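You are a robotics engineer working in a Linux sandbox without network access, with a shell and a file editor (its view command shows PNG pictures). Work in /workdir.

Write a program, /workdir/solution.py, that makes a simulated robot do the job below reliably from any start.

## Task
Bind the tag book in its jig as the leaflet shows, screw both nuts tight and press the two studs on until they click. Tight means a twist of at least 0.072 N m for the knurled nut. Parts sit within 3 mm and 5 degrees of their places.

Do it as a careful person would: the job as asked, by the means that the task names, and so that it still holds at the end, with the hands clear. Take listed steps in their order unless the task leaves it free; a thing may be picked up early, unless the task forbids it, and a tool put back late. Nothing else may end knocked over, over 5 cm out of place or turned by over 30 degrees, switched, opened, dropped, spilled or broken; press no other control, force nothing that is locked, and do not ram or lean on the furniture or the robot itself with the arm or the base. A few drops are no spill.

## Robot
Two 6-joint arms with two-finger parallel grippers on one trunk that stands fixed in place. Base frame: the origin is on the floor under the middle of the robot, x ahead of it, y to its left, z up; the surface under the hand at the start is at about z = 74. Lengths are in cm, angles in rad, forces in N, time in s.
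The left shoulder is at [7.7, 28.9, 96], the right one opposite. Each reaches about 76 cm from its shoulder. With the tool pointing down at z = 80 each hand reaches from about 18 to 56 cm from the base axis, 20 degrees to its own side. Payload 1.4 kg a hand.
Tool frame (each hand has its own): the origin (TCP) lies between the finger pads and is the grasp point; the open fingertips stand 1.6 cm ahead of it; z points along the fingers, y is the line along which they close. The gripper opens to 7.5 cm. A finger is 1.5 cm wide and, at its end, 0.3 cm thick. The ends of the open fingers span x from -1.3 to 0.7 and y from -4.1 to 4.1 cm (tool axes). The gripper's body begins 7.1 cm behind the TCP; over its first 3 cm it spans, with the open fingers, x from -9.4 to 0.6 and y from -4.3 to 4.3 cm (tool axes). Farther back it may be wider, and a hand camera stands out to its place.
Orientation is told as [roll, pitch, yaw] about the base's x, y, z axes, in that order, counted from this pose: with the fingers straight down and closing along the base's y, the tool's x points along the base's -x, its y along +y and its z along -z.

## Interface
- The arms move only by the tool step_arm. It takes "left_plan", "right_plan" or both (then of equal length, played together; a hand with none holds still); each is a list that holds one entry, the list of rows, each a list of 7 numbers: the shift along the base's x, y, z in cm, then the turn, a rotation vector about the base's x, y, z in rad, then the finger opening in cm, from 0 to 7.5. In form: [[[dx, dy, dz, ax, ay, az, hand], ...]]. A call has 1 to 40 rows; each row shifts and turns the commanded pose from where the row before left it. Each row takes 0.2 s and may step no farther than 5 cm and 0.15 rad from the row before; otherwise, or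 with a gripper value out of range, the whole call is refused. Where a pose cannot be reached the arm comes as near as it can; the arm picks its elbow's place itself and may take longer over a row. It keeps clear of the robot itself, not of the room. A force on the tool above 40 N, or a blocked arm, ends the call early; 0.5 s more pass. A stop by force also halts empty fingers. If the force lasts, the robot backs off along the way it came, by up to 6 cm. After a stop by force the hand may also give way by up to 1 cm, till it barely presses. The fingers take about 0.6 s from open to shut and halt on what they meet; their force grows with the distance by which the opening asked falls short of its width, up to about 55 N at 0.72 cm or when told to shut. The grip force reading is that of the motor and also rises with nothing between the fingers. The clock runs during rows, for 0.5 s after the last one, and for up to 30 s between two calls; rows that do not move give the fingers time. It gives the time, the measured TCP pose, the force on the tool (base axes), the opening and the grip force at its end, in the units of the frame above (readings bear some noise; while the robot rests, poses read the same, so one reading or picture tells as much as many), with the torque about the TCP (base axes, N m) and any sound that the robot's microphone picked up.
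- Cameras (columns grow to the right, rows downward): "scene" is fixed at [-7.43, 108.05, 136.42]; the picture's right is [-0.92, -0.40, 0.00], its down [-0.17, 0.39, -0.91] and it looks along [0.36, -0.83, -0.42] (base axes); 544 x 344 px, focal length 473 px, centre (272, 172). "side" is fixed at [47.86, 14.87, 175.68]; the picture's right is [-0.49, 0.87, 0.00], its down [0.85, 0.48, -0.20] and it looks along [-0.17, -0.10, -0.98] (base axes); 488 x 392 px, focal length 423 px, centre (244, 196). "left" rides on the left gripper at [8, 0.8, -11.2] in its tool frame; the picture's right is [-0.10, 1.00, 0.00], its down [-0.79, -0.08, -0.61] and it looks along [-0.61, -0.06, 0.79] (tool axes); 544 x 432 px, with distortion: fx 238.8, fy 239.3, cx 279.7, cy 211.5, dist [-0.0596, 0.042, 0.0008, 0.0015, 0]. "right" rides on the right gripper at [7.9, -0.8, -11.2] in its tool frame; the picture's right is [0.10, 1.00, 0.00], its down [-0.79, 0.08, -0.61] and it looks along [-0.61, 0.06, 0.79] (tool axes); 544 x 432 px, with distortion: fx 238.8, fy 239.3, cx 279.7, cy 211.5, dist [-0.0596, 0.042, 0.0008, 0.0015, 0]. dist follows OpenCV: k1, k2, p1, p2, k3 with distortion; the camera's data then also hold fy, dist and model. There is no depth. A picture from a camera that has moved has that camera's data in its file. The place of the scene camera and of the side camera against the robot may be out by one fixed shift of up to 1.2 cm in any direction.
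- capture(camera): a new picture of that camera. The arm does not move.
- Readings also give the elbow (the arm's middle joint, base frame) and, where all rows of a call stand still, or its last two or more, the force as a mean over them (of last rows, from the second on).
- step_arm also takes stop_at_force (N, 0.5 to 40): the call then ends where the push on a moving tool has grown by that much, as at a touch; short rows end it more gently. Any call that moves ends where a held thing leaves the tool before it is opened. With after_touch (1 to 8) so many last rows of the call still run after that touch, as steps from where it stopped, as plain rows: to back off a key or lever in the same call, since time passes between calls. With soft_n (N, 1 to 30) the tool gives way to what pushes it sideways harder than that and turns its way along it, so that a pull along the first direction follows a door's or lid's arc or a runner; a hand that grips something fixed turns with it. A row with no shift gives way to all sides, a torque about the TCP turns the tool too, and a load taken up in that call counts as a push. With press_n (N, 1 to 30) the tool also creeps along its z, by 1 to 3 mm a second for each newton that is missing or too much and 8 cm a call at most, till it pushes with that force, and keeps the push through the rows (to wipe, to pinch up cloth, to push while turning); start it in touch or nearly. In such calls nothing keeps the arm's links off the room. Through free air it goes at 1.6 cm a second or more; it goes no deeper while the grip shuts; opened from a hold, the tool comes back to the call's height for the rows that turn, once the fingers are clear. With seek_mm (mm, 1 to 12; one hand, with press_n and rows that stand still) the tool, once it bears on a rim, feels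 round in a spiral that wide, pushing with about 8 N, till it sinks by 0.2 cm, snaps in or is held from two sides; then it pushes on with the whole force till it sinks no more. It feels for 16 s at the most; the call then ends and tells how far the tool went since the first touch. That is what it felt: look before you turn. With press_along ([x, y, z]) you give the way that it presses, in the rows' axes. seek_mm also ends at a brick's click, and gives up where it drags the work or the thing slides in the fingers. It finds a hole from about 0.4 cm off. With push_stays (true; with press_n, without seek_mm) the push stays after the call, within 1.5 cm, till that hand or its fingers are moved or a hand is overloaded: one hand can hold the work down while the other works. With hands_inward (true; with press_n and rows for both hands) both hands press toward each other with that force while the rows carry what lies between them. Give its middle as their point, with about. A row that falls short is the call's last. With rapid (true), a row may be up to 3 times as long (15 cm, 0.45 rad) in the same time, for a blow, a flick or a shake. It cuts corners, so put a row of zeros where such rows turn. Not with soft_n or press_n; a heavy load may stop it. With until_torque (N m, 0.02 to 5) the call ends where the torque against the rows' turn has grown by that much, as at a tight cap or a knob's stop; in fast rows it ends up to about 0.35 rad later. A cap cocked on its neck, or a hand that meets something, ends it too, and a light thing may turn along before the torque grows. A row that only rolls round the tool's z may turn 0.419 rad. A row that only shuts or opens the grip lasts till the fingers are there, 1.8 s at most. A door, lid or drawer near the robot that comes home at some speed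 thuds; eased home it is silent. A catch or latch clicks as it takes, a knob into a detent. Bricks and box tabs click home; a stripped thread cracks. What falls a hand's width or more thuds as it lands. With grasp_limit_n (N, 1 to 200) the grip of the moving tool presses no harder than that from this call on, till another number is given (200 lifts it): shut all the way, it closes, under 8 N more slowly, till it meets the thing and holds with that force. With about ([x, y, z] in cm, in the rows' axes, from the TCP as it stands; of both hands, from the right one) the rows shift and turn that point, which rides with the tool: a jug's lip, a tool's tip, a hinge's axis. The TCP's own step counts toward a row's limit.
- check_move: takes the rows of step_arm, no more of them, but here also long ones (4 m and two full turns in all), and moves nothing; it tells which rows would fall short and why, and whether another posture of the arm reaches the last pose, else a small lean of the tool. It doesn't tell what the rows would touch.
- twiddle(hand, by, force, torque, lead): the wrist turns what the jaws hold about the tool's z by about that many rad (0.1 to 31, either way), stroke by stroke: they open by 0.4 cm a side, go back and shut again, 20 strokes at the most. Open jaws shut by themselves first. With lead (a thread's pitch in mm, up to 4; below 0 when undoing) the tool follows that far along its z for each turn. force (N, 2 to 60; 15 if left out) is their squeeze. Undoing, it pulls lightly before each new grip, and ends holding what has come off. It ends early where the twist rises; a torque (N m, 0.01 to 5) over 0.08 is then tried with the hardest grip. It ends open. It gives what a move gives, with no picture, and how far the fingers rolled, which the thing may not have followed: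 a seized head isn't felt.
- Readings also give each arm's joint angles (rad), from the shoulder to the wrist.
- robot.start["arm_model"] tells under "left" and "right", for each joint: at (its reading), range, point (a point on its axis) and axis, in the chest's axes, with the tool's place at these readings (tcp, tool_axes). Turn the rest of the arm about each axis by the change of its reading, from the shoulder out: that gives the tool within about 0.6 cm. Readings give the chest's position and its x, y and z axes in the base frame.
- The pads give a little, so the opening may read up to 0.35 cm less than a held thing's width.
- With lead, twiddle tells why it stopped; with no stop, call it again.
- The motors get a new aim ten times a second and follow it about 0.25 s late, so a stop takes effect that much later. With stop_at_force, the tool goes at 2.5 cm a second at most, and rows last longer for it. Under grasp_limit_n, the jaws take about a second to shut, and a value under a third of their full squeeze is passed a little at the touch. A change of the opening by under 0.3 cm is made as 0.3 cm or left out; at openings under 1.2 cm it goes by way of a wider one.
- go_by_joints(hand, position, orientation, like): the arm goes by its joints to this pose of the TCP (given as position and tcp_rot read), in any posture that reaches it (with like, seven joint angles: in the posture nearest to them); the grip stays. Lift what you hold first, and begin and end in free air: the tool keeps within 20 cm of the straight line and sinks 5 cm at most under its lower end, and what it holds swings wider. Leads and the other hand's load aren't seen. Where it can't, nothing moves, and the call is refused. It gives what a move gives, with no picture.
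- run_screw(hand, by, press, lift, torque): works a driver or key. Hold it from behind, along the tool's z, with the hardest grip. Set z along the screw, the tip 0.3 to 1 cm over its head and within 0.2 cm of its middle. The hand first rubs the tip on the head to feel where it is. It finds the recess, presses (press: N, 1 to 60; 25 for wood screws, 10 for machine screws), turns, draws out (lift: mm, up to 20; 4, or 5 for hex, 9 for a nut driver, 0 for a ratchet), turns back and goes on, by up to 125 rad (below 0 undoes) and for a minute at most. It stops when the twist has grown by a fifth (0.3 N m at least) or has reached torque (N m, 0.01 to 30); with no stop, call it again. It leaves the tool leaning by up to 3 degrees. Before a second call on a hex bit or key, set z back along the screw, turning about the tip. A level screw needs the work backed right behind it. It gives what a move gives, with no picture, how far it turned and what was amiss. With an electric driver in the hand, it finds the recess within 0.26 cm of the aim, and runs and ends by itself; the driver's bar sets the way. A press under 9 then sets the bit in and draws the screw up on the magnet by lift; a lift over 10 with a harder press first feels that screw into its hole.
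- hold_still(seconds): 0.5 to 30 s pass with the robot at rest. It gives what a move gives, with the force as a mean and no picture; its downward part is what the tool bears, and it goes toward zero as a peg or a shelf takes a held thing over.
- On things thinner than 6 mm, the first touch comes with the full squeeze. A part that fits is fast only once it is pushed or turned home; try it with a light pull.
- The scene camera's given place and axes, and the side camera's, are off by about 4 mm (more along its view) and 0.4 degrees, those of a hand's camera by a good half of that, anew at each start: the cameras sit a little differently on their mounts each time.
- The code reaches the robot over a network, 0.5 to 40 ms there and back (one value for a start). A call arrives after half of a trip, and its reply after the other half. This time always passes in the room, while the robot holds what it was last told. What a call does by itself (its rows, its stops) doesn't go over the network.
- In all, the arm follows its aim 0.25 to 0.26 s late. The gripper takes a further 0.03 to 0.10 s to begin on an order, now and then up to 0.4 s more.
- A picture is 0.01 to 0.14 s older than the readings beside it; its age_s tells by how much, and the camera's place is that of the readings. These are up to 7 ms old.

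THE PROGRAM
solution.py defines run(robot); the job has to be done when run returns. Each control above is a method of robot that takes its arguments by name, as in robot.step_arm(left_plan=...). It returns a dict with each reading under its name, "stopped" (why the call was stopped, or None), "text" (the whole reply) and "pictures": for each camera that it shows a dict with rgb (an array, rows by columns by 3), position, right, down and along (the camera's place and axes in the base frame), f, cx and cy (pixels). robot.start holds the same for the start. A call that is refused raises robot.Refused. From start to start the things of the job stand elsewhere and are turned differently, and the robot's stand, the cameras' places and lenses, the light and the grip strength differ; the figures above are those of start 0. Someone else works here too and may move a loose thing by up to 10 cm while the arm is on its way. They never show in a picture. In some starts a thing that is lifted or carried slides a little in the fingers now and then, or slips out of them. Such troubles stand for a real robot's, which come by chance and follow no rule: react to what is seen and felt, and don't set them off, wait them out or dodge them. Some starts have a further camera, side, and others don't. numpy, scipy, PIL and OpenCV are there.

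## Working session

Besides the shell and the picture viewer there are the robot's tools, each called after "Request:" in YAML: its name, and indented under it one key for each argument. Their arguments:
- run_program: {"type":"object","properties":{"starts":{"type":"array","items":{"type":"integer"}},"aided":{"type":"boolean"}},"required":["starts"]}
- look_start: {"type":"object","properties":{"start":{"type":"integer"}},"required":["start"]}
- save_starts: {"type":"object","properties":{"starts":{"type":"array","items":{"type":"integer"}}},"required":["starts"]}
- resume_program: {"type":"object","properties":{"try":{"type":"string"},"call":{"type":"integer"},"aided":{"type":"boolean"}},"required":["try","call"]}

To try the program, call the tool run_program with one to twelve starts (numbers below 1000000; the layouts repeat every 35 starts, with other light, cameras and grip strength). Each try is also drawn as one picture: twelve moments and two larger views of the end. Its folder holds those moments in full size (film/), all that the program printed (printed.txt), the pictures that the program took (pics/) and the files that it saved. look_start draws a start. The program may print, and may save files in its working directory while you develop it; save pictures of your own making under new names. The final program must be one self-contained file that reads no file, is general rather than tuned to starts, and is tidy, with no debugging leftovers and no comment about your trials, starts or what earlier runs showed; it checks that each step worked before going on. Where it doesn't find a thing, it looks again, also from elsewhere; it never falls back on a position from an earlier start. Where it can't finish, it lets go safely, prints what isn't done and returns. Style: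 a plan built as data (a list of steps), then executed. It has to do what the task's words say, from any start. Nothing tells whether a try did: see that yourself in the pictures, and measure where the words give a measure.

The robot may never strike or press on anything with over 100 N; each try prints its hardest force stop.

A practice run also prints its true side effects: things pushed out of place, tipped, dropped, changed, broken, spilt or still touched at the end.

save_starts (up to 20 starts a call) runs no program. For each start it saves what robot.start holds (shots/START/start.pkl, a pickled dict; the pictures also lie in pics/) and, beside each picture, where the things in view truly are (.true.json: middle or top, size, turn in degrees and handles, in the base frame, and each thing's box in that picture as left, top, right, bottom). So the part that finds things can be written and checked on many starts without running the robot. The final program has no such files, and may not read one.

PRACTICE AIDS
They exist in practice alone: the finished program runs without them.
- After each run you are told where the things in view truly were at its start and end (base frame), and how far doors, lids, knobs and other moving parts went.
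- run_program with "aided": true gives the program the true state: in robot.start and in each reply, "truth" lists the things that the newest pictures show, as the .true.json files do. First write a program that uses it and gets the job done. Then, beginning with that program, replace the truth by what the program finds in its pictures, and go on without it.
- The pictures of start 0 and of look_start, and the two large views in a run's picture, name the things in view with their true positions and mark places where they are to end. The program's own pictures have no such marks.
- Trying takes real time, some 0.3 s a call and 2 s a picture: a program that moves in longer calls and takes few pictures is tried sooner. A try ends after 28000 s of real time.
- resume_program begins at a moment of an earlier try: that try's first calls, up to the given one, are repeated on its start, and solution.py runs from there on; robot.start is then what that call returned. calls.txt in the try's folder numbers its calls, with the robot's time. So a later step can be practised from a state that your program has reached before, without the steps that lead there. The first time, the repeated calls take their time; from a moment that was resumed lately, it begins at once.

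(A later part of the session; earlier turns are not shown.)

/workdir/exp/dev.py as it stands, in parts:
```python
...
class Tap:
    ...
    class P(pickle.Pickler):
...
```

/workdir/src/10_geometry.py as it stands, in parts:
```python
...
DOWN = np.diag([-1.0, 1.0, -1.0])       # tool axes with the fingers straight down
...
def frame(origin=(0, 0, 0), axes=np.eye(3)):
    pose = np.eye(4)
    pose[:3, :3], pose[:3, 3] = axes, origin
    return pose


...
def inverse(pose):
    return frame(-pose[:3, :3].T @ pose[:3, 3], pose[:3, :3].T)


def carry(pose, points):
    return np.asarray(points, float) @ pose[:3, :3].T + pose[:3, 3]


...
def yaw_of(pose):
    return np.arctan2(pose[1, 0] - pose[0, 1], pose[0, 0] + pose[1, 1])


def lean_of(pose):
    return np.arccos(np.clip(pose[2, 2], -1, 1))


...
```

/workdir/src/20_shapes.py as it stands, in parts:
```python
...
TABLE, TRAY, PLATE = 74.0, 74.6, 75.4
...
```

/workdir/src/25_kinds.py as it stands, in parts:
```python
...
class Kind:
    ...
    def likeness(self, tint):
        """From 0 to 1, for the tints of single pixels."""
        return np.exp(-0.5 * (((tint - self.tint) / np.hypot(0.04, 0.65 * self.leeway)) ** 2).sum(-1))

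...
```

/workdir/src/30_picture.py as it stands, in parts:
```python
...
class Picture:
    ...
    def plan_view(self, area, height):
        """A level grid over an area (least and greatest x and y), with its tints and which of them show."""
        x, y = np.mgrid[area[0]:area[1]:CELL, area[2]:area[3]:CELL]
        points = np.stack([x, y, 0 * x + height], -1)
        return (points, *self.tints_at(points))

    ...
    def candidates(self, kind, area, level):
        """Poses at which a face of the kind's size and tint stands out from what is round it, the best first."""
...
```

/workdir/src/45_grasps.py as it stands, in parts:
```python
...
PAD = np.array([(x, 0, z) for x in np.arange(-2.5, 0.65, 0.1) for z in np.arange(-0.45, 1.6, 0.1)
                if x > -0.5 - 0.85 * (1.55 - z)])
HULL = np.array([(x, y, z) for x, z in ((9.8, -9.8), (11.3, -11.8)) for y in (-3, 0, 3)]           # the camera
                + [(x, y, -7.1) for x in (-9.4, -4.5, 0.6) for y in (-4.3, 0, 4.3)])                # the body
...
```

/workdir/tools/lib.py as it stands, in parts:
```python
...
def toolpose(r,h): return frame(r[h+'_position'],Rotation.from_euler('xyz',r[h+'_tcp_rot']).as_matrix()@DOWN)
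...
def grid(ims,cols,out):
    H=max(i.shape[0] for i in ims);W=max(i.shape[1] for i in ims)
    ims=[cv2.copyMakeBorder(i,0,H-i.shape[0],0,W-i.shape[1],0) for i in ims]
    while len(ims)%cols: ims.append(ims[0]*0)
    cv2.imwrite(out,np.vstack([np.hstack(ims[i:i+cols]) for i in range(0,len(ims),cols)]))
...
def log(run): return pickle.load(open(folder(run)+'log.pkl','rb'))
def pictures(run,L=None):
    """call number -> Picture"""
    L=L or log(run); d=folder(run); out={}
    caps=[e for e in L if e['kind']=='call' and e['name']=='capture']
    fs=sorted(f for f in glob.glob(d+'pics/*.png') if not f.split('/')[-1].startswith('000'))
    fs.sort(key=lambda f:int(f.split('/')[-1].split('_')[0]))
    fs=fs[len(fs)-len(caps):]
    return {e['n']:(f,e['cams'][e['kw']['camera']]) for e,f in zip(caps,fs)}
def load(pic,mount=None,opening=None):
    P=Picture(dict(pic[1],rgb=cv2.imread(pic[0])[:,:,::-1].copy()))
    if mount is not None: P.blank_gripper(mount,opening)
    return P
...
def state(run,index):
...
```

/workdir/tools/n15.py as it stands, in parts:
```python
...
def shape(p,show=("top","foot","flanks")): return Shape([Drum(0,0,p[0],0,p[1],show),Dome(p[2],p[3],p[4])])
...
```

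View /workdir/runs/034_start114/film.png

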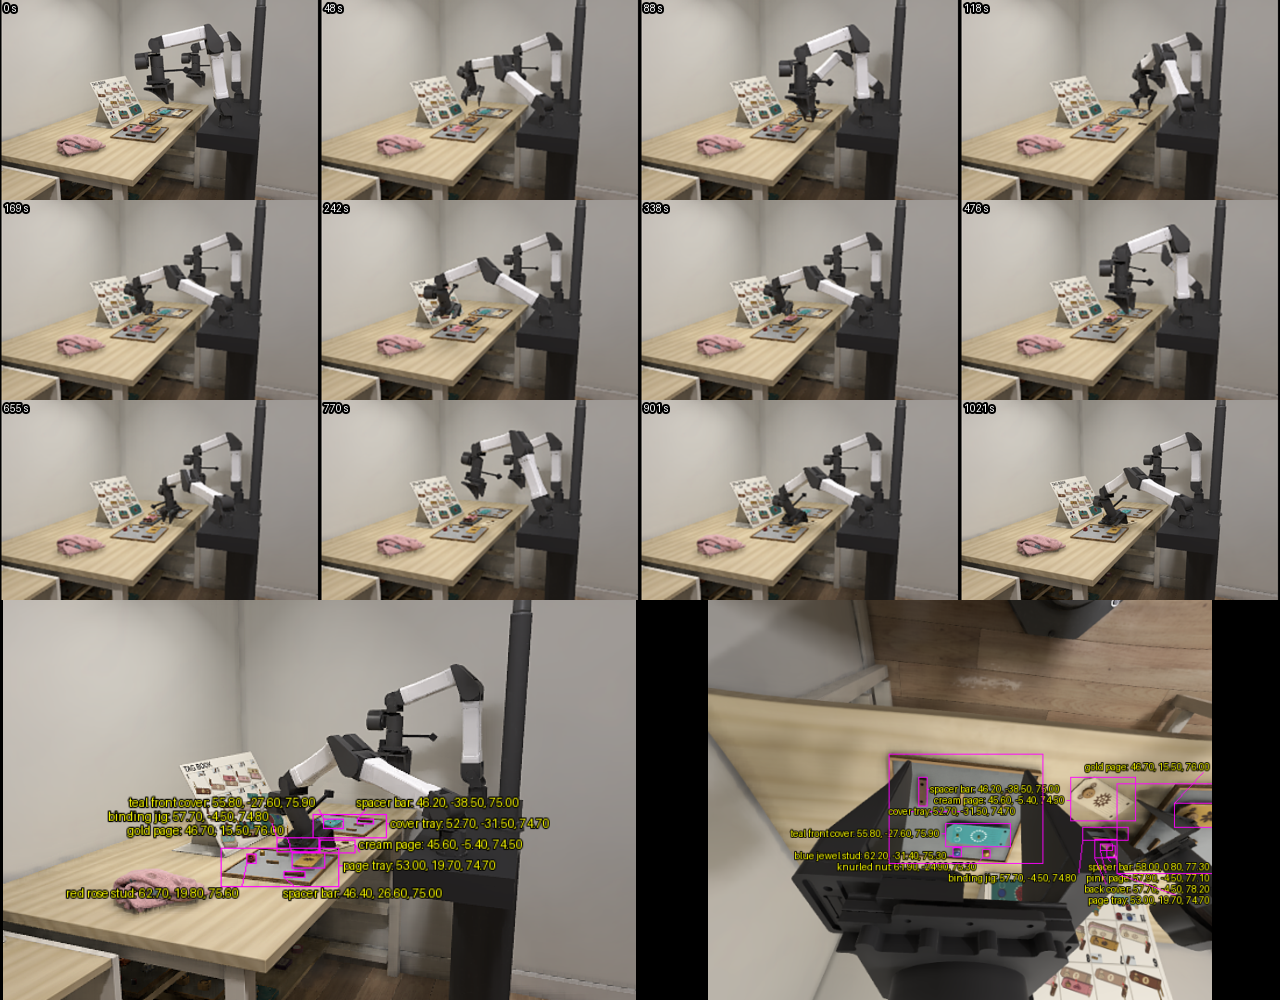

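```bash
cd /workdir/tools; cat > n19.py <<'EOF'
from lib import *
np.set_printoptions(precision=1)
# n19.py run from to name: calls with tool pose and truth of a named part
L=log(sys.argv[1]); a,b=int(sys.argv[2]),int(sys.argv[3]); nm=sys.argv[4]; by={e['n']:e['by'] for e in L if e['kind']=='look'}
for e in L:
    if a<=e['n']<=b:
        if e['kind']=='call':
            r=e['r']; s='left' if 'left_plan' in e['kw'] or e['kw'].get('camera')=='left' else 'right'
            if e['name']=='capture':
                print(e['n'],'look',by.get(e['n']),[(t['centre'],t['yaw'],t.get('tilt')) for t in r.get('truth',[]) if nm in t['name']][:2],[(f['shape'],round(f['backed'],2)) for f in L if f['kind']=='fit' and f['n']==e['n']][:4])
            elif len(sys.argv)<6:
                T=toolpose(r,s); print(e['n'],s[0],len(e['kw'][s+'_plan'][0]),T[:3,3],np.degrees(r[s+'_tcp_rot']).round(),'open',r[s+'_opening'],'gf',r[s+'_grasp_force'],np.array(r[s+'_ft_force']).round(),r.get('heard') or '',(r['stopped'] or '')[:30])
        elif e['kind']=='trouble': print(e['n'],'TROUBLE',e['text'][:60])
EOF
python n19.py 034:114 109 140 pink | cut -c1-170;  python n19.py 034:114 222 238 cream | cut -c1-170; python n19.py 034:106 358 368 teal | cut -c1-170
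```

```text
109 look inspect [([56.3, 15.9, 76.0], -87.0, 0)] [('JIG', np.float64(0.98)), ('SPACER', np.float64(0.87)), ('SPACER', np.float64(0.89)), ('SPACER', np.float64(0.91))]
110 l 10 [56.2 21.9 86.1] [-7. 26. 88.] open 7.49 gf 0.3 [13.  1. -2.]  
111 l 8 [56.3 21.6 80.6] [-7. 26. 88.] open 7.49 gf 0.0 [2. 1. 2.]  
112 look approach [([56.3, 15.9, 76.0], -87.0, 0)] [('PAGE', np.float64(0.96))]
113 l 5 [55.8 21.3 78. ] [-6. 26. 89.] open 7.49 gf 0.0 [1. 1. 2.]  
114 l 6 [55.9 21.3 77.9] [-6. 26. 89.] open 7.49 gf 0.2 [0. 1. 3.]  
115 l 6 [55.9 21.3 77.6] [-7. 26. 89.] open 7.49 gf 0.0 [2. 2. 2.]  
116 l 5 [55.7 21.4 77.1] [-6. 26. 89.] open 7.49 gf 0.2 [-7. -1.  2.]  
117 look take_hold [([56.3, 15.9, 76.0], -87.0, 0)] [('PAGE', np.float64(0.96))]
118 l 3 [55.7 21.4 77.1] [-6. 26. 89.] open 5.54 gf 52.8 [-6. -1.  2.]  
119 l 8 [55.5 21.4 85.5] [-6. 26. 89.] open 0.0 gf 29.0 [ 1. -0.  0.]  stopped in row 6 (left hand): 
119 TROUBLE the left arm stopped: stopped in row 6 (left hand): the held
120 l 1 [55.5 21.3 85.5] [-6. 26. 89.] open 0.0 gf 29.1 [ 2.  0. -0.]  
121 l 2 [55.5 21.3 85.5] [-6. 26. 89.] open 0.0 gf 29.0 [ 0. -0.  0.]  
122 r 1 [ 30.1 -32.5  94.9] [ 0. -3.  1.] open 7.1 gf 0.0 [-1.  1.  0.]  
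123 r 2 [ 30.1 -32.5  94.9] [ 0. -3.  1.] open 7.1 gf 0.1 [-2.  0. -2.]  
124 l 10 [56.7  0.3 86.7] [-6. 27. 85.] open 7.46 gf 0.0 [-13.   4.   0.]  
125 look inspect [([56.4, 16.2, 76.0], -88.0, 0)] [('JIG', np.float64(1.0)), ('PAGE', np.float64(0.64)), ('PAGE', np.float64(0.46)), ('PAGE', np.float64(0.46))]
126 l 23 [45.  21.4 96.6] [ -2. -14.  -1.] open 7.46 gf 0.0 [ 5. -2.  1.]  
127 look survey [([56.4, 16.2, 76.0], -88.0, 0)] [('PAGE', np.float64(0.99)), ('PAGE', np.float64(0.56)), ('PAGE', np.float64(0.36)), ('PAGE', np.float64(0.43))]
128 l 22 [56.5 22.1 86.3] [-8. 30. 86.] open 7.46 gf 0.1 [-12.  -2.   2.]  
129 l 8 [56.4 22.  80.7] [-7. 30. 87.] open 7.46 gf 0.1 [-4. -2.  3.]  
130 look approach [([56.4, 16.2, 76.0], -88.0, 0)] [('PAGE', np.float64(0.95))]
131 l 5 [56.2 21.6 78.1] [-7. 30. 86.] open 7.46 gf 0.0 [0. 1. 3.]  
132 l 6 [56.3 21.7 77.8] [-8. 30. 86.] open 7.46 gf 0.1 [-3. -0.  3.]  
133 l 7 [56.2 21.7 77.5] [-8. 30. 86.] open 7.46 gf 0.0 [-5. -1.  2.]  
134 look take_hold [([56.4, 16.2, 76.0], -88.0, 0)] [('PAGE', np.float64(0.9))]
135 l 3 [56.2 21.7 77.5] [-8. 30. 86.] open 5.52 gf 53.2 [-8. -1.  4.]  
136 l 8 [56.  21.7 86.2] [-8. 30. 86.] open 0.0 gf 40.3 [1. 0. 0.]  stopped in row 8 (left hand): 
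136 TROUBLE the left arm stopped: stopped in row 8 (left hand): the held
137 l 1 [55.9 21.7 86.2] [-8. 30. 86.] open 0.0 gf 40.7 [-8. -1. -2.]  
138 l 2 [56.  21.7 86.2] [-8. 30. 86.] open 0.0 gf 40.9 [-1.  1. -2.]  
139 r 1 [ 30.2 -32.5  94.9] [ 0. -3.  1.] open 7.1 gf 0.2 [-1.  1. -1.]  
140 r 2 [ 30.2 -32.5  94.9] [ 0. -3.  1.] open 7.1 gf 0.0 [ 0. -0.  0.]  
222 r 8 [44.7 -5.  85.7] [ -0. -21.  80.] open 7.08 gf 0.1 [-1. -0. -3.]  
223 r 19 [ 30.1 -32.6  94.9] [-0. -2.  1.] open 7.08 gf 0.0 [ 6. -1.  1.]  
224 r 1 [ 30.1 -32.5  94.9] [ 0. -2.  1.] open 7.08 gf 0.0 [-2. -0. -1.]  
225 l 29 [46.1 -1.  86.3] [-6. 27. 74.] open 7.49 gf 0.0 [-10.   4.   1.]  
226 l 9 [46.6 -1.  79.5] [-6. 27. 74.] open 7.49 gf 0.0 [-1.  0.  2.]  
227 look approach [([45.2, -5.3, 74.5], -102.0, 0)] [('PAGE', np.float64(0.97))]
228 l 5 [46.  -1.1 77. ] [-6. 27. 73.] open 7.49 gf 0.0 [-0.  0.  3.]  
229 l 6 [45.8 -1.  76.8] [-6. 27. 73.] open 7.49 gf 0.1 [-3.  1.  3.]  
230 l 6 [46.1 -1.1 76.8] [-7. 27. 73.] open 7.49 gf 0.1 [-1.  1.  3.]  
231 l 8 [46.  -1.1 76.7] [-6. 27. 73.] open 7.49 gf 0.1 [-4.  3.  4.]  
232 look take_hold [([45.2, -5.3, 74.5], -102.0, 0)] [('PAGE', np.float64(0.98))]
233 l 3 [45.9 -1.  76.6] [-6. 27. 73.] open 5.5 gf 53.2 [-6.  4.  4.]  
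234 l 8 [45.9 -0.9 85.1] [-7. 27. 73.] open 0.0 gf 39.7 [ 0. -0.  0.]  stopped in row 6 (left hand): 
234 TROUBLE the left arm stopped: stopped in row 6 (left hand): the held
235 l 1 [45.9 -0.9 85.1] [-7. 27. 73.] open 0.0 gf 39.7 [-3.  1. -1.]  
236 l 2 [45.9 -0.9 85.1] [-7. 27. 73.] open 0.0 gf 39.1 [-5.  1. -2.]  
237 l 3 [45.9 -0.9 86.6] [-7. 27. 72.] open 0.0 gf 39.8 [-1.  1. -4.]  
238 r 1 [ 30.2 -32.5  94.9] [ 0. -3.  2.] open 7.08 gf 0.0 [-0.  0.  0.]  
358 l 8 [39.   8.7 75.9] [  1. -27. -90.] open 7.5 gf 0.0 [-3.  2.  6.]  
359 look take_hold [([38.8, 3.5, 74.4], -90.0, 0)] [('COVER', np.float64(0.98))]
360 l 3 [38.8  8.6 76.2] [  0. -27. -90.] open 7.5 gf 0.1 [-0.  0. -4.]  
361 l 6 [38.7  8.7 76.3] [  0. -27. -90.] open 7.5 gf 0.1 [ 2.  1. -4.]  
362 l 6 [39.   8.6 76.4] [  1. -27. -90.] open 7.5 gf 0.1 [ 1. -0. -3.]  
363 l 11 [38.8  8.7 75.8] [  0. -27. -90.] open 7.5 gf 0.1 [-4.  1.  4.]  
364 look take_hold [([38.8, 3.5, 74.4], -90.0, 0)] [('COVER', np.float64(0.98))]
365 l 3 [38.7  8.7 75.8] [  0. -27. -90.] open 5.49 gf 53.8 [-3.  2.  5.]  
366 l 8 [38.8  8.8 84. ] [  1. -27. -90.] open 0.0 gf 37.9 [-0. -0. -1.]  stopped in row 6 (left hand): 
366 TROUBLE the left arm stopped: stopped in row 6 (left hand): the held
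367 l 1 [38.9  8.8 84. ] [  1. -27. -90.] open 0.0 gf 38.0 [ 1.  0. -0.]  
368 l 2 [38.9  8.8 84. ] [  1. -27. -90.] open 0.0 gf 37.6 [-1.  0. -1.]  
```

```bash
cd /workdir/tools; cat > n11.py <<'EOF'
from lib import *
np.set_printoptions(precision=1)
# fingertip height over the sheet's underside (mm) at the last look before shutting, and at the first look after
for d in sorted(glob.glob('/workdir/runs/%s_start*'%sys.argv[1])):
    r=d.split('start')[-1]; L=log(sys.argv[1]+':'+r); out=[]; last=None
    for e in L:
        if e['kind']=='fit' and e['shape'] in('PAGE','COVER'):
            T=inverse(e['mount']@e['pose'])
            lows=[carry(T,PAD+[0,y,0])[:,2].min()*10 for y in (-2.8,2.8)]
            if e['by'][-1]=='take_hold': last=(e['n'],lows,(e['camera']@e['pose'])[2,3])
            elif e['by'][-1]=='check_load' and last: out.append('%s%.1f,%.1f>%.1f'%('T' if last[2]<74.9 else '',*last[1],np.mean(lows))); last=None
        if e['kind']=='trouble' and last: out.append('%s%.1f,%.1f>LOST'%('T' if last[2]<74.9 else '',*last[1])+('' if 'left the' in e['text'] else '(no)')); last=None
    print(r,' '.join(out))
EOF
python n11.py 034; grep -n "SHEET\|TABLE\|TRAY" ../src/20_shapes.py | head; sed -n 115,172p ../src/20_shapes.py
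```

```text
106 -3.6,-4.6>-4.2 0.5,0.4>0.2 T0.5,0.7>0.6 0.7,1.4>0.9 -0.9,-0.4>-1.4 T0.6,0.8>LOST T0.6,1.0>0.5
111 -1.9,-2.1>-1.9 -0.4,-0.5>-0.8 T0.7,0.3>0.2 -0.5,-0.3>-0.7 -2.6,-2.5>-2.7 T0.2,0.4>0.2
114 -4.1,-4.0>LOST 0.4,-0.4>LOST -1.8,-2.0>-1.6 -0.8,-1.3>-1.3 T2.0,1.5>LOST T0.5,0.5>0.4 T0.6,0.5>0.1 T25.9,25.4>LOST(no) T24.8,24.2>LOST(no) T10.9,11.1>LOST(no)
116 -1.1,-1.2>-1.0 -1.0,-1.0>-1.4 T1.1,1.4>1.1 -0.6,-0.8>-0.9 -0.9,-1.1>-1.5 T1.5,1.4>1.4
121 -0.6,-0.2>-0.6 -0.8,-0.8>-1.0 T0.5,1.0>0.4 -1.8,-1.5>-1.9 -3.1,-2.6>-3.4 T0.5,1.0>0.7
122 -0.9,-1.2>-1.1 -0.8,-1.3>-1.8 T1.4,1.0>1.4 -1.1,-0.9>-1.1 -0.5,-1.0>-0.8 T1.4,0.6>0.5
124 -1.8,-2.5>-2.4 0.1,0.4>0.6 T0.5,1.2>0.0 -3.3,-3.6>-3.8 -2.0,-1.4>-1.5 T0.4,0.5>0.5
129 -0.7,-0.4>-1.0 0.1,-0.1>-0.4 T0.4,0.3>0.2 -0.3,-0.0>-0.3 -0.7,-1.0>-1.1 T0.4,0.5>0.4
137 -1.7,-1.3>-1.9 -1.9,-1.7>-2.0 T0.4,0.7>-0.1 -1.2,-0.8>-2.2 -1.1,-1.0>-1.6 T0.4,1.0>0.4
39 -1.3,-1.3>-1.6 -4.0,-3.6>-3.9 T2.4,1.6>1.5 -1.3,-0.9>-0.9 -0.1,-0.1>-0.2 T0.7,0.8>1.0
45 -1.3,-1.1>-1.3 -2.6,-2.5>-2.7 T0.5,0.8>0.1 -1.2,-1.2>-1.5 -0.1,-0.1>-1.0 T0.7,1.1>0.7
62 -3.3,-3.8>-3.8 -1.5,-1.1>-1.6 T0.6,0.7>0.7 -0.9,-1.4>-1.3 0.6,0.4>0.2 T0.9,1.2>0.5
119:TABLE, TRAY, PLATE = 74.0, 74.6, 75.4
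121:BACK, SHEET, BAR, WIDTH = 0.4, 0.3, 0.8, 5.6
140:PAGE = Shape([Prism(TAG, 0, SHEET), button(SHEET)], holes(SHEET))
141:COVER = Shape([Prism(TAG, 0, SHEET)] + [Drum(0, y, 0.24, SHEET, 0.8, ("flanks",)) for y in (MIDDLE_PIN, TIP_PIN)],
142:              holes(SHEET) + [oval(x, TIP_PIN, SHEET, 0.66, count=16) for x in (-1.5, 1.5)]
143:              + [oval(1.53 * np.cos(a), MIDDLE_PIN + 1.53 * np.sin(a), SHEET, 0.2, count=6)


# Frames: the jig's origin is on its plate midway between the posts; that of a page or bar is on its underside
# midway between the holes; y points from the tag's tip to its holes. Round parts have it in the middle of the foot.
TABLE, TRAY, PLATE = 74.0, 74.6, 75.4
POST_X, POST_TOP, THREAD = 1.9, 5.7, 0.9
BACK, SHEET, BAR, WIDTH = 0.4, 0.3, 0.8, 5.6
MIDDLE_PIN, TIP_PIN, PIN_TOP = -5.0, -9.2, 0.9
TAG = [(-2.8, 0.9), (-2.8, -10.3), (-1.6, -11.5), (1.6, -11.5), (2.8, -10.3), (2.8, 0.9)]


def holes(z):
    return [oval(x, 0, z, 0.27, count=12) for x in (-POST_X, POST_X)]


def button(z):
    return Drum(0, -9.1, 1.1, z, z + 0.74, ("top",))


JIG = Shape([block(-4.6, 4.6, -13.5, 2.9, -1.04, 0),
             block(2.85, 3.4, -8.8, -0.8, 0, 0.32, ("top",)), block(-3.4, -2.85, -8.8, -0.8, 0, 0.32, ("top",)),
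             block(-1.4, 1.4, 0.95, 1.52, 0, 0.32, ("top",)), block(-1.4, 1.4, -12.12, -11.55, 0, 0.32, ("top",)),
             Prism(TAG, 0, BACK, ()), button(BACK)]
            + [Drum(x, 0, 0.23, BACK, POST_TOP - 0.15, ("flanks",)) for x in (-POST_X, POST_X)],
            [oval(0, -5.0, BACK, 2.0, 1.3, 40)])
PAGE = Shape([Prism(TAG, 0, SHEET), button(SHEET)], holes(SHEET))
COVER = Shape([Prism(TAG, 0, SHEET)] + [Drum(0, y, 0.24, SHEET, 0.8, ("flanks",)) for y in (MIDDLE_PIN, TIP_PIN)],
              holes(SHEET) + [oval(x, TIP_PIN, SHEET, 0.66, count=16) for x in (-1.5, 1.5)]
              + [oval(1.53 * np.cos(a), MIDDLE_PIN + 1.53 * np.sin(a), SHEET, 0.2, count=6)
                 for a in np.arange(16) * np.pi / 8])
SPACER = Shape([block(-2.8, 2.8, -0.7, 0.7, 0, BAR)], holes(BAR))
NUT = Shape([Drum(0, 0, 0.75, 0, 1.14, ("foot", "flanks")), Dome(0.75, 1.14, 1.53)])
ROSE = Shape([Drum(0, 0, 1.26, 0, 0.92, ("brim", "foot", "flanks"))])
JEWEL = Shape([Drum(0, 0, 0.9, 0, 0.81, ("foot", "flanks")), Dome(0.745, 0.81, 1.45)])

# A finger's outline in the tool frame, y counted outward from its pad: down its back, over its tip, up its slant.
FINGER = np.array([(0.64, 1.80, -3.74), (0.65, 1.13, -2.17), (0.63, 0.74, -1.21), (0.62, 0.53, 0.08),
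                   (0.63, 0.25, 1.53), (0.54, 0.02, 1.55), (-0.39, 0.01, 1.52), (-0.64, 0.01, 1.38),
                   (-1.68, 0.00, 0.16), (-2.59, 0.06, -0.83), (-4.12, 0.17, -2.53)])
FINGER_ROOT = np.array([(0.65, 3.0, -6.0), (0.65, 3.0, -7.3), (0.65, 0.0, -7.3), (-7.0, 0.0, -5.6)])
GRIPPER_BODY = np.array([(0.7, -9.0, -6.3), (0.7, 9.0, -6.3), (-9.0, 9.0, -7.0), (-9.0, -9.0, -7.0),
                         (-4.0, -9.0, -14.0), (-4.0, 9.0, -14.0)])


def finger_points(points, opening, side):
    return (points + [0, opening / 2, 0]) * [1, side, 1]


class Fingers:
    """The outline of both fingers as the hand's own camera sees it."""

    def __init__(self, opening):
        chains = [finger_points(FINGER, opening, side) for side in (-1, 1)]
        self.outline = np.vstack([line(a, b, 0.15) for chain in chains for a, b in zip(chain, chain[1:])])
        self.middle = np.zeros(3)

    def edges(self, eye, focal):
        return self.outline
```

```bash
cd /workdir/tools; python n19.py 034:114 238 592 cream x | sed 's/np.float64//g' | cut -c1-150 | awk 'NR<26 || NR%3==0' | head -70
```

```text
241 look inspect [([45.7, -5.2, 74.5], -104.0, 0)] [('JIG', (0.94)), ('PAGE', (0.71)), ('PAGE', (0.69)), ('PAGE', (0.58))]
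243 look survey [([45.7, -5.2, 74.5], -104.0, 0)] [('PAGE', (0.58)), ('PAGE', (0.34)), ('PAGE', (0.43)), ('PAGE', (0.39))]
245 look survey [([45.7, -5.2, 74.5], -104.0, 0)] [('PAGE', (0.33)), ('PAGE', (0.38)), ('PAGE', (0.48)), ('PAGE', (0.46))]
247 look survey [([45.7, -5.2, 74.5], -104.0, 0)] []
249 look survey [([45.7, -5.2, 74.5], -104.0, 0)] [('PAGE', (0.56)), ('PAGE', (0.52)), ('PAGE', (0.27)), ('PAGE', (0.29))]
251 look survey [([45.7, -5.2, 74.5], -104.0, 0)] [('PAGE', (0.22)), ('PAGE', (0.32)), ('PAGE', (0.36)), ('PAGE', (0.39))]
253 look survey [([45.7, -5.2, 74.5], -104.0, 0)] [('PAGE', (0.43)), ('PAGE', (0.4)), ('PAGE', (0.42)), ('PAGE', (0.37))]
255 look survey [([45.7, -5.2, 74.5], -104.0, 0)] [('PAGE', (0.24)), ('PAGE', (0.3))]
257 look survey [([45.7, -5.2, 74.5], -104.0, 0)] [('PAGE', (0.64)), ('PAGE', (0.6)), ('PAGE', (0.35)), ('PAGE', (0.29))]
261 look survey [([45.7, -5.2, 74.5], -104.0, 0)] [('PAGE', (0.65)), ('PAGE', (0.51))]
263 look survey [([45.7, -5.2, 74.5], -104.0, 0)] [('PAGE', (0.24)), ('PAGE', (0.29)), ('PAGE', (0.7)), ('PAGE', (0.55))]
265 look survey [([45.7, -5.2, 74.5], -104.0, 0)] [('PAGE', (0.57)), ('PAGE', (0.51)), ('PAGE', (0.42)), ('PAGE', (0.39))]
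267 look survey [([45.7, -5.2, 74.5], -104.0, 0)] [('PAGE', (0.63)), ('PAGE', (0.47)), ('PAGE', (0.43)), ('PAGE', (0.45))]
269 look survey [([45.7, -5.2, 74.5], -104.0, 0)] [('PAGE', (0.7)), ('PAGE', (0.54)), ('PAGE', (0.35)), ('PAGE', (0.35))]
271 look survey [([45.7, -5.2, 74.5], -104.0, 0)] [('PAGE', (0.3)), ('PAGE', (0.34))]
273 look survey [([45.7, -5.2, 74.5], -104.0, 0)] [('PAGE', (0.3)), ('PAGE', (0.34))]
275 look survey [([45.7, -5.2, 74.5], -104.0, 0)] [('PAGE', (0.25)), ('PAGE', (0.28)), ('PAGE', (0.38)), ('PAGE', (0.44))]
279 look survey [([45.7, -5.2, 74.5], -104.0, 0)] [('PAGE', (0.58)), ('PAGE', (0.44))]
281 look survey [([45.7, -5.2, 74.5], -104.0, 0)] [('PAGE', (0.3)), ('PAGE', (0.39)), ('PAGE', (0.4)), ('PAGE', (0.4))]
283 look survey [([45.7, -5.2, 74.5], -104.0, 0)] [('PAGE', (0.2)), ('PAGE', (0.22))]
285 look survey [([45.7, -5.2, 74.5], -104.0, 0)] [('PAGE', (0.38)), ('PAGE', (0.47)), ('PAGE', (0.44)), ('PAGE', (0.48))]
287 look survey [([45.7, -5.2, 74.5], -104.0, 0)] [('PAGE', (0.63)), ('PAGE', (0.65)), ('PAGE', (0.32)), ('PAGE', (0.36))]
289 look survey [([45.7, -5.2, 74.5], -104.0, 0)] [('PAGE', (0.34)), ('PAGE', (0.32)), ('PAGE', (0.22)), ('PAGE', (0.24))]
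291 look survey [([45.7, -5.2, 74.5], -104.0, 0)] [('PAGE', (0.31)), ('PAGE', (0.27))]
293 look survey [([45.7, -5.2, 74.5], -104.0, 0)] [('PAGE', (0.26)), ('PAGE', (0.28)), ('PAGE', (0.52)), ('PAGE', (0.54))]
299 look survey [([45.7, -5.2, 74.5], -104.0, 0)] [('PAGE', (0.3)), ('PAGE', (0.37))]
305 look survey [([45.7, -5.2, 74.5], -104.0, 0)] [('PAGE', (0.34)), ('PAGE', (0.36))]
311 look survey [([45.7, -5.2, 74.5], -104.0, 0)] [('PAGE', (0.36)), ('PAGE', (0.24)), ('PAGE', (0.37)), ('PAGE', (0.58))]
321 look survey [([45.7, -5.2, 74.5], -104.0, 0)] [('PAGE', (0.11)), ('PAGE', (0.12)), ('PAGE', (0.6)), ('PAGE', (0.58))]
327 look survey [([45.7, -5.2, 74.5], -104.0, 0)] [('PAGE', (0.3)), ('PAGE', (0.24)), ('PAGE', (0.35)), ('PAGE', (0.35))]
333 look survey [([45.7, -5.2, 74.5], -104.0, 0)] [('PAGE', (0.56)), ('PAGE', (0.46)), ('PAGE', (0.4)), ('PAGE', (0.35))]
341 look survey [([45.7, -5.2, 74.5], -104.0, 0)] [('PAGE', (0.3)), ('PAGE', (0.38))]
350 look approach [([45.7, -5.2, 74.5], -104.0, 0)] [('PAGE', (0.71)), ('PAGE', (0.37)), ('PAGE', (0.43)), ('PAGE', (0.48))]
367 look approach [([46.2, -4.2, 74.5], 65.0, 0)] [('PAGE', (0.62)), ('PAGE', (0.98)), ('PAGE', (0.65)), ('PAGE', (0.37))]
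378 look pick [([46.0, -3.9, 84.4], 65.0, 2)] [('PAGE', (0.91))]
409 look take_hold [([45.6, -5.4, 74.5], -115.0, 0)] [('PAGE', (0.99))]
431 TROUBLE the cream page is not between the fingers
442 look survey [([45.6, -5.4, 74.5], -115.0, 0)] [('PAGE', (0.6)), ('PAGE', (0.44)), ('PAGE', (0.48)), ('PAGE', (0.45))]
448 look survey [([45.6, -5.4, 74.5], -115.0, 0)] [('PAGE', (0.61)), ('PAGE', (0.53)), ('PAGE', (0.34)), ('PAGE', (0.41))]
454 look survey [([45.6, -5.4, 74.5], -115.0, 0)] [('PAGE', (0.43)), ('PAGE', (0.41)), ('PAGE', (0.39)), ('PAGE', (0.46))]
462 look survey [([45.6, -5.4, 74.5], -115.0, 0)] []
468 look survey [([45.6, -5.4, 74.5], -115.0, 0)] [('PAGE', (0.32)), ('PAGE', (0.39))]
476 look survey [([45.6, -5.4, 74.5], -115.0, 0)] []
482 look survey [([45.6, -5.4, 74.5], -115.0, 0)] [('PAGE', (0.44)), ('PAGE', (0.46)), ('PAGE', (0.59)), ('PAGE', (1.0))]
507 look take_hold [([45.6, -5.4, 74.5], -115.0, 0)] [('PAGE', (0.99))]
529 TROUBLE the cream page is not between the fingers
540 look survey [([45.6, -5.4, 74.5], -115.0, 0)] [('PAGE', (0.41)), ('PAGE', (0.36))]
546 look survey [([45.6, -5.4, 74.5], -115.0, 0)] [('PAGE', (0.66)), ('PAGE', (0.97)), ('PAGE', (0.34)), ('PAGE', (0.36))]
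570 look take_hold [([45.6, -5.4, 74.5], -115.0, 0)] [('PAGE', (0.95))]
592 TROUBLE the cream page is not between the fingers
```

```bash
cd /workdir/tools; cat > n20.py <<'EOF'
from lib import *
np.set_printoptions(precision=2)
# n20.py run KIND n...: candidates of a search, with likeness maps
run=sys.argv[1]; K=globals()[sys.argv[2]]; L=log(run); pics=pictures(run,L); ims=[]
for n in map(int,sys.argv[3:]):
    e=[e for e in L if e['kind']=='look' and e['n']==n][0]; P=load(pics[n],e['mount'],e['opening']); P.camera=e['camera']; P.table_tint=e['tint']
    area=(25,73,-35,25)
    pts,found,shown=P.plan_view(area,TRAY+.4+K.height); like=K.likeness(found-P.table_tint)*shown
    print(n,e['side'],e['by'],[(c[:2,3].round(1).tolist(),round(np.degrees(yaw_of(c)))) for c in P.candidates(K,area,TRAY+.4)])
    a=P.rgb[::-1,::-1,::-1].astype(np.uint8); b=cv2.cvtColor((cv2.resize(like[::-1,::-1],(540,432))*255).astype(np.uint8),cv2.COLOR_GRAY2BGR); ims+=[a,b]
grid(ims,4,'../v/a.png')
EOF
python n20.py 034:114 CREAM_PAGE 243 247 249 257
```

```text
243 left survey [([46.0, -2.2], 162), ([37.0, 22.0], 175), ([47.0, 2.5], 168), ([37.2, 11.5], 7), ([37.0, 17.0], 0)]
247 left survey [([37.2, 21.0], 175), ([68.8, 22.5], 155), ([55.2, -16.5], 94), ([37.2, 16.0], 0), ([48.5, -1.2], 7)]
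249 left survey [([38.5, 21.8], 88), ([35.0, 7.5], 0), ([40.8, -8.2], 0), ([48.0, -0.5], 13), ([35.0, 12.5], 0)]
257 left survey [([47.2, 2.8], 94), ([71.5, -20.0], 168), ([43.8, -6.0], 13), ([52.0, 4.2], 108), ([55.5, -16.0], 88)]
```

View /workdir/v/a.png

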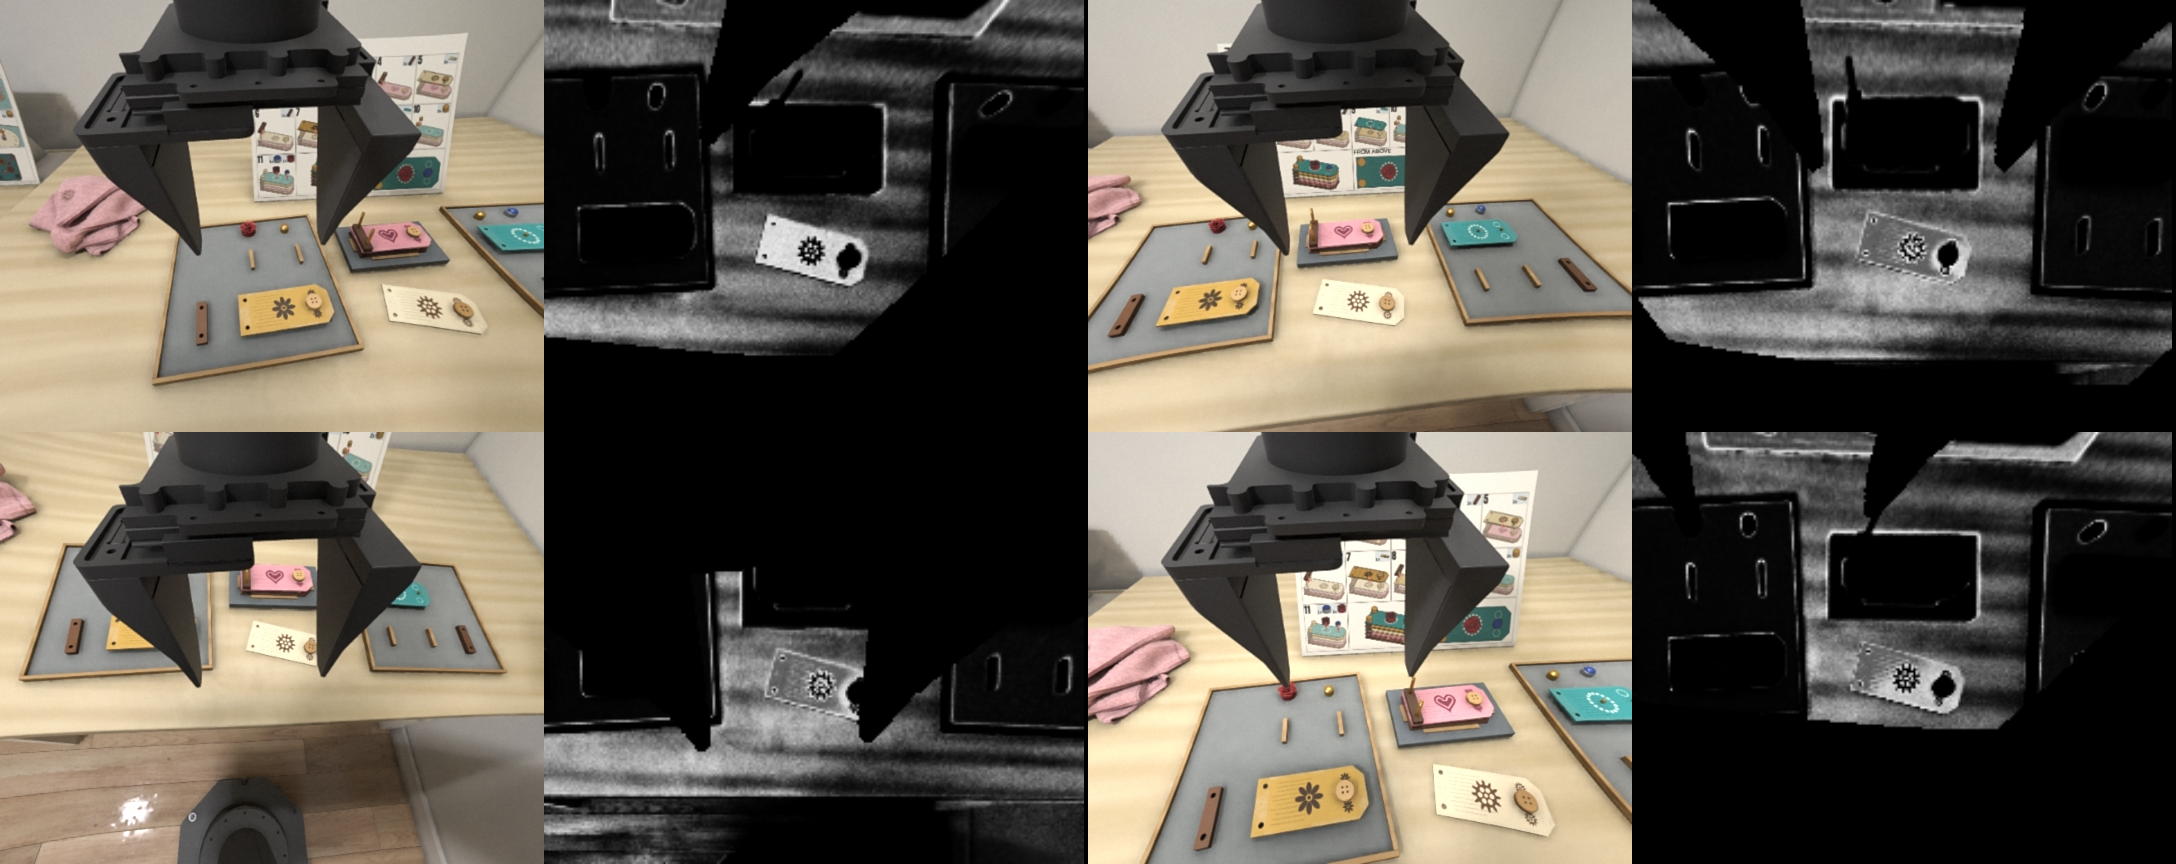

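```bash
cd /workdir/tools; python n19.py 034:114 392 416 cream | sed 's/np.float64//g' | cut -c1-150; python - <<'EOF'
from lib import *
np.set_printoptions(precision=1)
L=log('034:114'); J=state('034:114',4); h=J.worker
for n in (409,):
    e=[e for e in L if e['kind']=='look' and e['n']==n][0]; T=e['camera']@inverse(e['mount']); print(T[:3,3],np.degrees(lean_of(T@inverse(frame([0,0,0],DOWN)))))
    print(carry(T,HULL)); print(h.jig[:3,3])
    f=[f for f in L if f['kind']=='fit' and f['n']==n][0]; print((f['camera']@f['pose'])[:3,3])
EOF
ls ../runs/034_start114/film
```

```text
392 l 6 [47.6 -1.5 77.9] [-8. 33. 58.] open 7.42 gf 0.0 [-9.  6. 19.]  
393 l 6 [47.7 -1.5 78. ] [-8. 33. 58.] open 7.39 gf 0.0 [-6.  5. 19.]  
394 l 6 [47.8 -1.5 77.9] [-8. 33. 59.] open 7.39 gf 0.1 [-0.  4. 19.]  
395 l 6 [47.8 -1.6 77.9] [-8. 33. 59.] open 7.37 gf 0.1 [-5.  6. 20.]  
396 l 6 [47.8 -1.6 77.9] [-7. 33. 60.] open 7.37 gf 0.0 [-6.  5. 20.]  
397 l 18 [47.6 -1.6 78.5] [-7. 35. 60.] open 7.44 gf 0.0 [-10.   4.   9.]  
398 look take_hold [([45.6, -5.4, 74.5], -115.0, 0)] [('PAGE', (0.98))]
399 l 5 [47.6 -1.7 78.5] [-8. 34. 59.] open 7.44 gf 0.1 [7. 2. 8.]  
400 l 6 [47.6 -1.7 78.3] [-8. 34. 59.] open 7.42 gf 0.0 [ 6.  3. 13.]  
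401 l 6 [47.5 -1.7 78.1] [-9. 34. 57.] open 7.42 gf 0.1 [-8.  7. 15.]  
402 l 6 [47.5 -1.7 78. ] [-9. 34. 57.] open 7.39 gf 0.0 [-11.   8.  20.]  
403 l 6 [47.5 -1.7 78. ] [-9. 35. 58.] open 7.39 gf 0.1 [-6.  9. 24.]  
404 l 6 [47.6 -1.7 78. ] [-9. 35. 57.] open 7.39 gf 0.1 [-8.  9. 22.]  
405 l 6 [47.6 -1.7 77.9] [-9. 35. 58.] open 7.37 gf 0.1 [-2.  8. 24.]  
406 l 6 [47.6 -1.8 77.9] [-8. 35. 58.] open 7.37 gf 0.0 [-10.  10.  24.]  
407 l 6 [47.6 -1.8 77.9] [-8. 35. 59.] open 7.34 gf 0.0 [-13.  12.  25.]  
408 l 20 [47.6 -1.7 78.6] [-8. 37. 59.] open 7.44 gf 0.0 [-9.  4. 11.]  
409 look take_hold [([45.6, -5.4, 74.5], -115.0, 0)] [('PAGE', (0.99))]
410 l 6 [47.7 -1.8 78.5] [-8. 32. 59.] open 7.44 gf 0.0 [10. -1.  2.]  
411 l 6 [47.5 -1.9 78.4] [-9. 33. 58.] open 7.44 gf 0.0 [-11.   7.   8.]  
412 l 6 [47.5 -1.9 78.2] [-9. 33. 58.] open 7.44 gf 0.1 [-3.  5. 12.]  
413 l 6 [47.5 -1.9 78.2] [-9. 34. 58.] open 7.42 gf 0.0 [-11.   8.  15.]  
414 l 6 [47.5 -1.9 78. ] [-8. 34. 58.] open 7.39 gf 0.1 [-10.   8.  17.]  
415 l 6 [47.6 -1.9 78. ] [-8. 34. 58.] open 7.39 gf 0.1 [-5.  7. 18.]  
416 l 6 [47.6 -1.9 78. ] [-8. 34. 58.] open 7.39 gf 0.0 [-11.   8.  19.]  
[47.2 -2.1 77.8] 37.08397108402637
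[[49.1 -5.  91.5]
 [46.4 -3.8 91.5]
 [43.6 -2.5 91.5]
 [49.1 -5.  94. ]
 [46.3 -3.8 94. ]
 [43.6 -2.5 94. ]
 [56.1  6.7 77.8]
 [52.3  8.6 77.8]
 [48.4 10.4 77.8]
 [54.5  3.2 80.8]
 [50.6  5.  80.7]
 [46.7  6.9 80.7]
 [52.7 -0.5 83.8]
 [48.8  1.4 83.8]
 [44.9  3.2 83.8]]
[56.8  0.1 75.3]
[46.9 -1.9 73.5]
00_0s.png
01_48s.png
02_88s.png
03_118s.png
04_169s.png
05_242s.png
06_338s.png
07_476s.png
08_655s.png
09_770s.png
10_901s.png
11_1021s.png
```

```bash
cd /workdir; python - <<'EOF'
import cv2,numpy as np
d='runs/034_start114/film/'
a=[cv2.imread(d+f) for f in ('00_0s.png','11_1021s.png','08_655s.png')]
print(a[0].shape)
h,w=a[0].shape[:2]
cv2.imwrite('v/a.png',np.hstack([cv2.resize(i[int(.15*h):int(.8*h),int(.3*w):int(.75*w)],None,fx=2.6,fy=2.6,interpolation=cv2.INTER_CUBIC) for i in a]))
EOF
ls runs/034_start114 | head -20
```

```text
(400, 640, 3)
calls.txt
film
film.png
log.pkl
pics
printed.txt
solution.py
```

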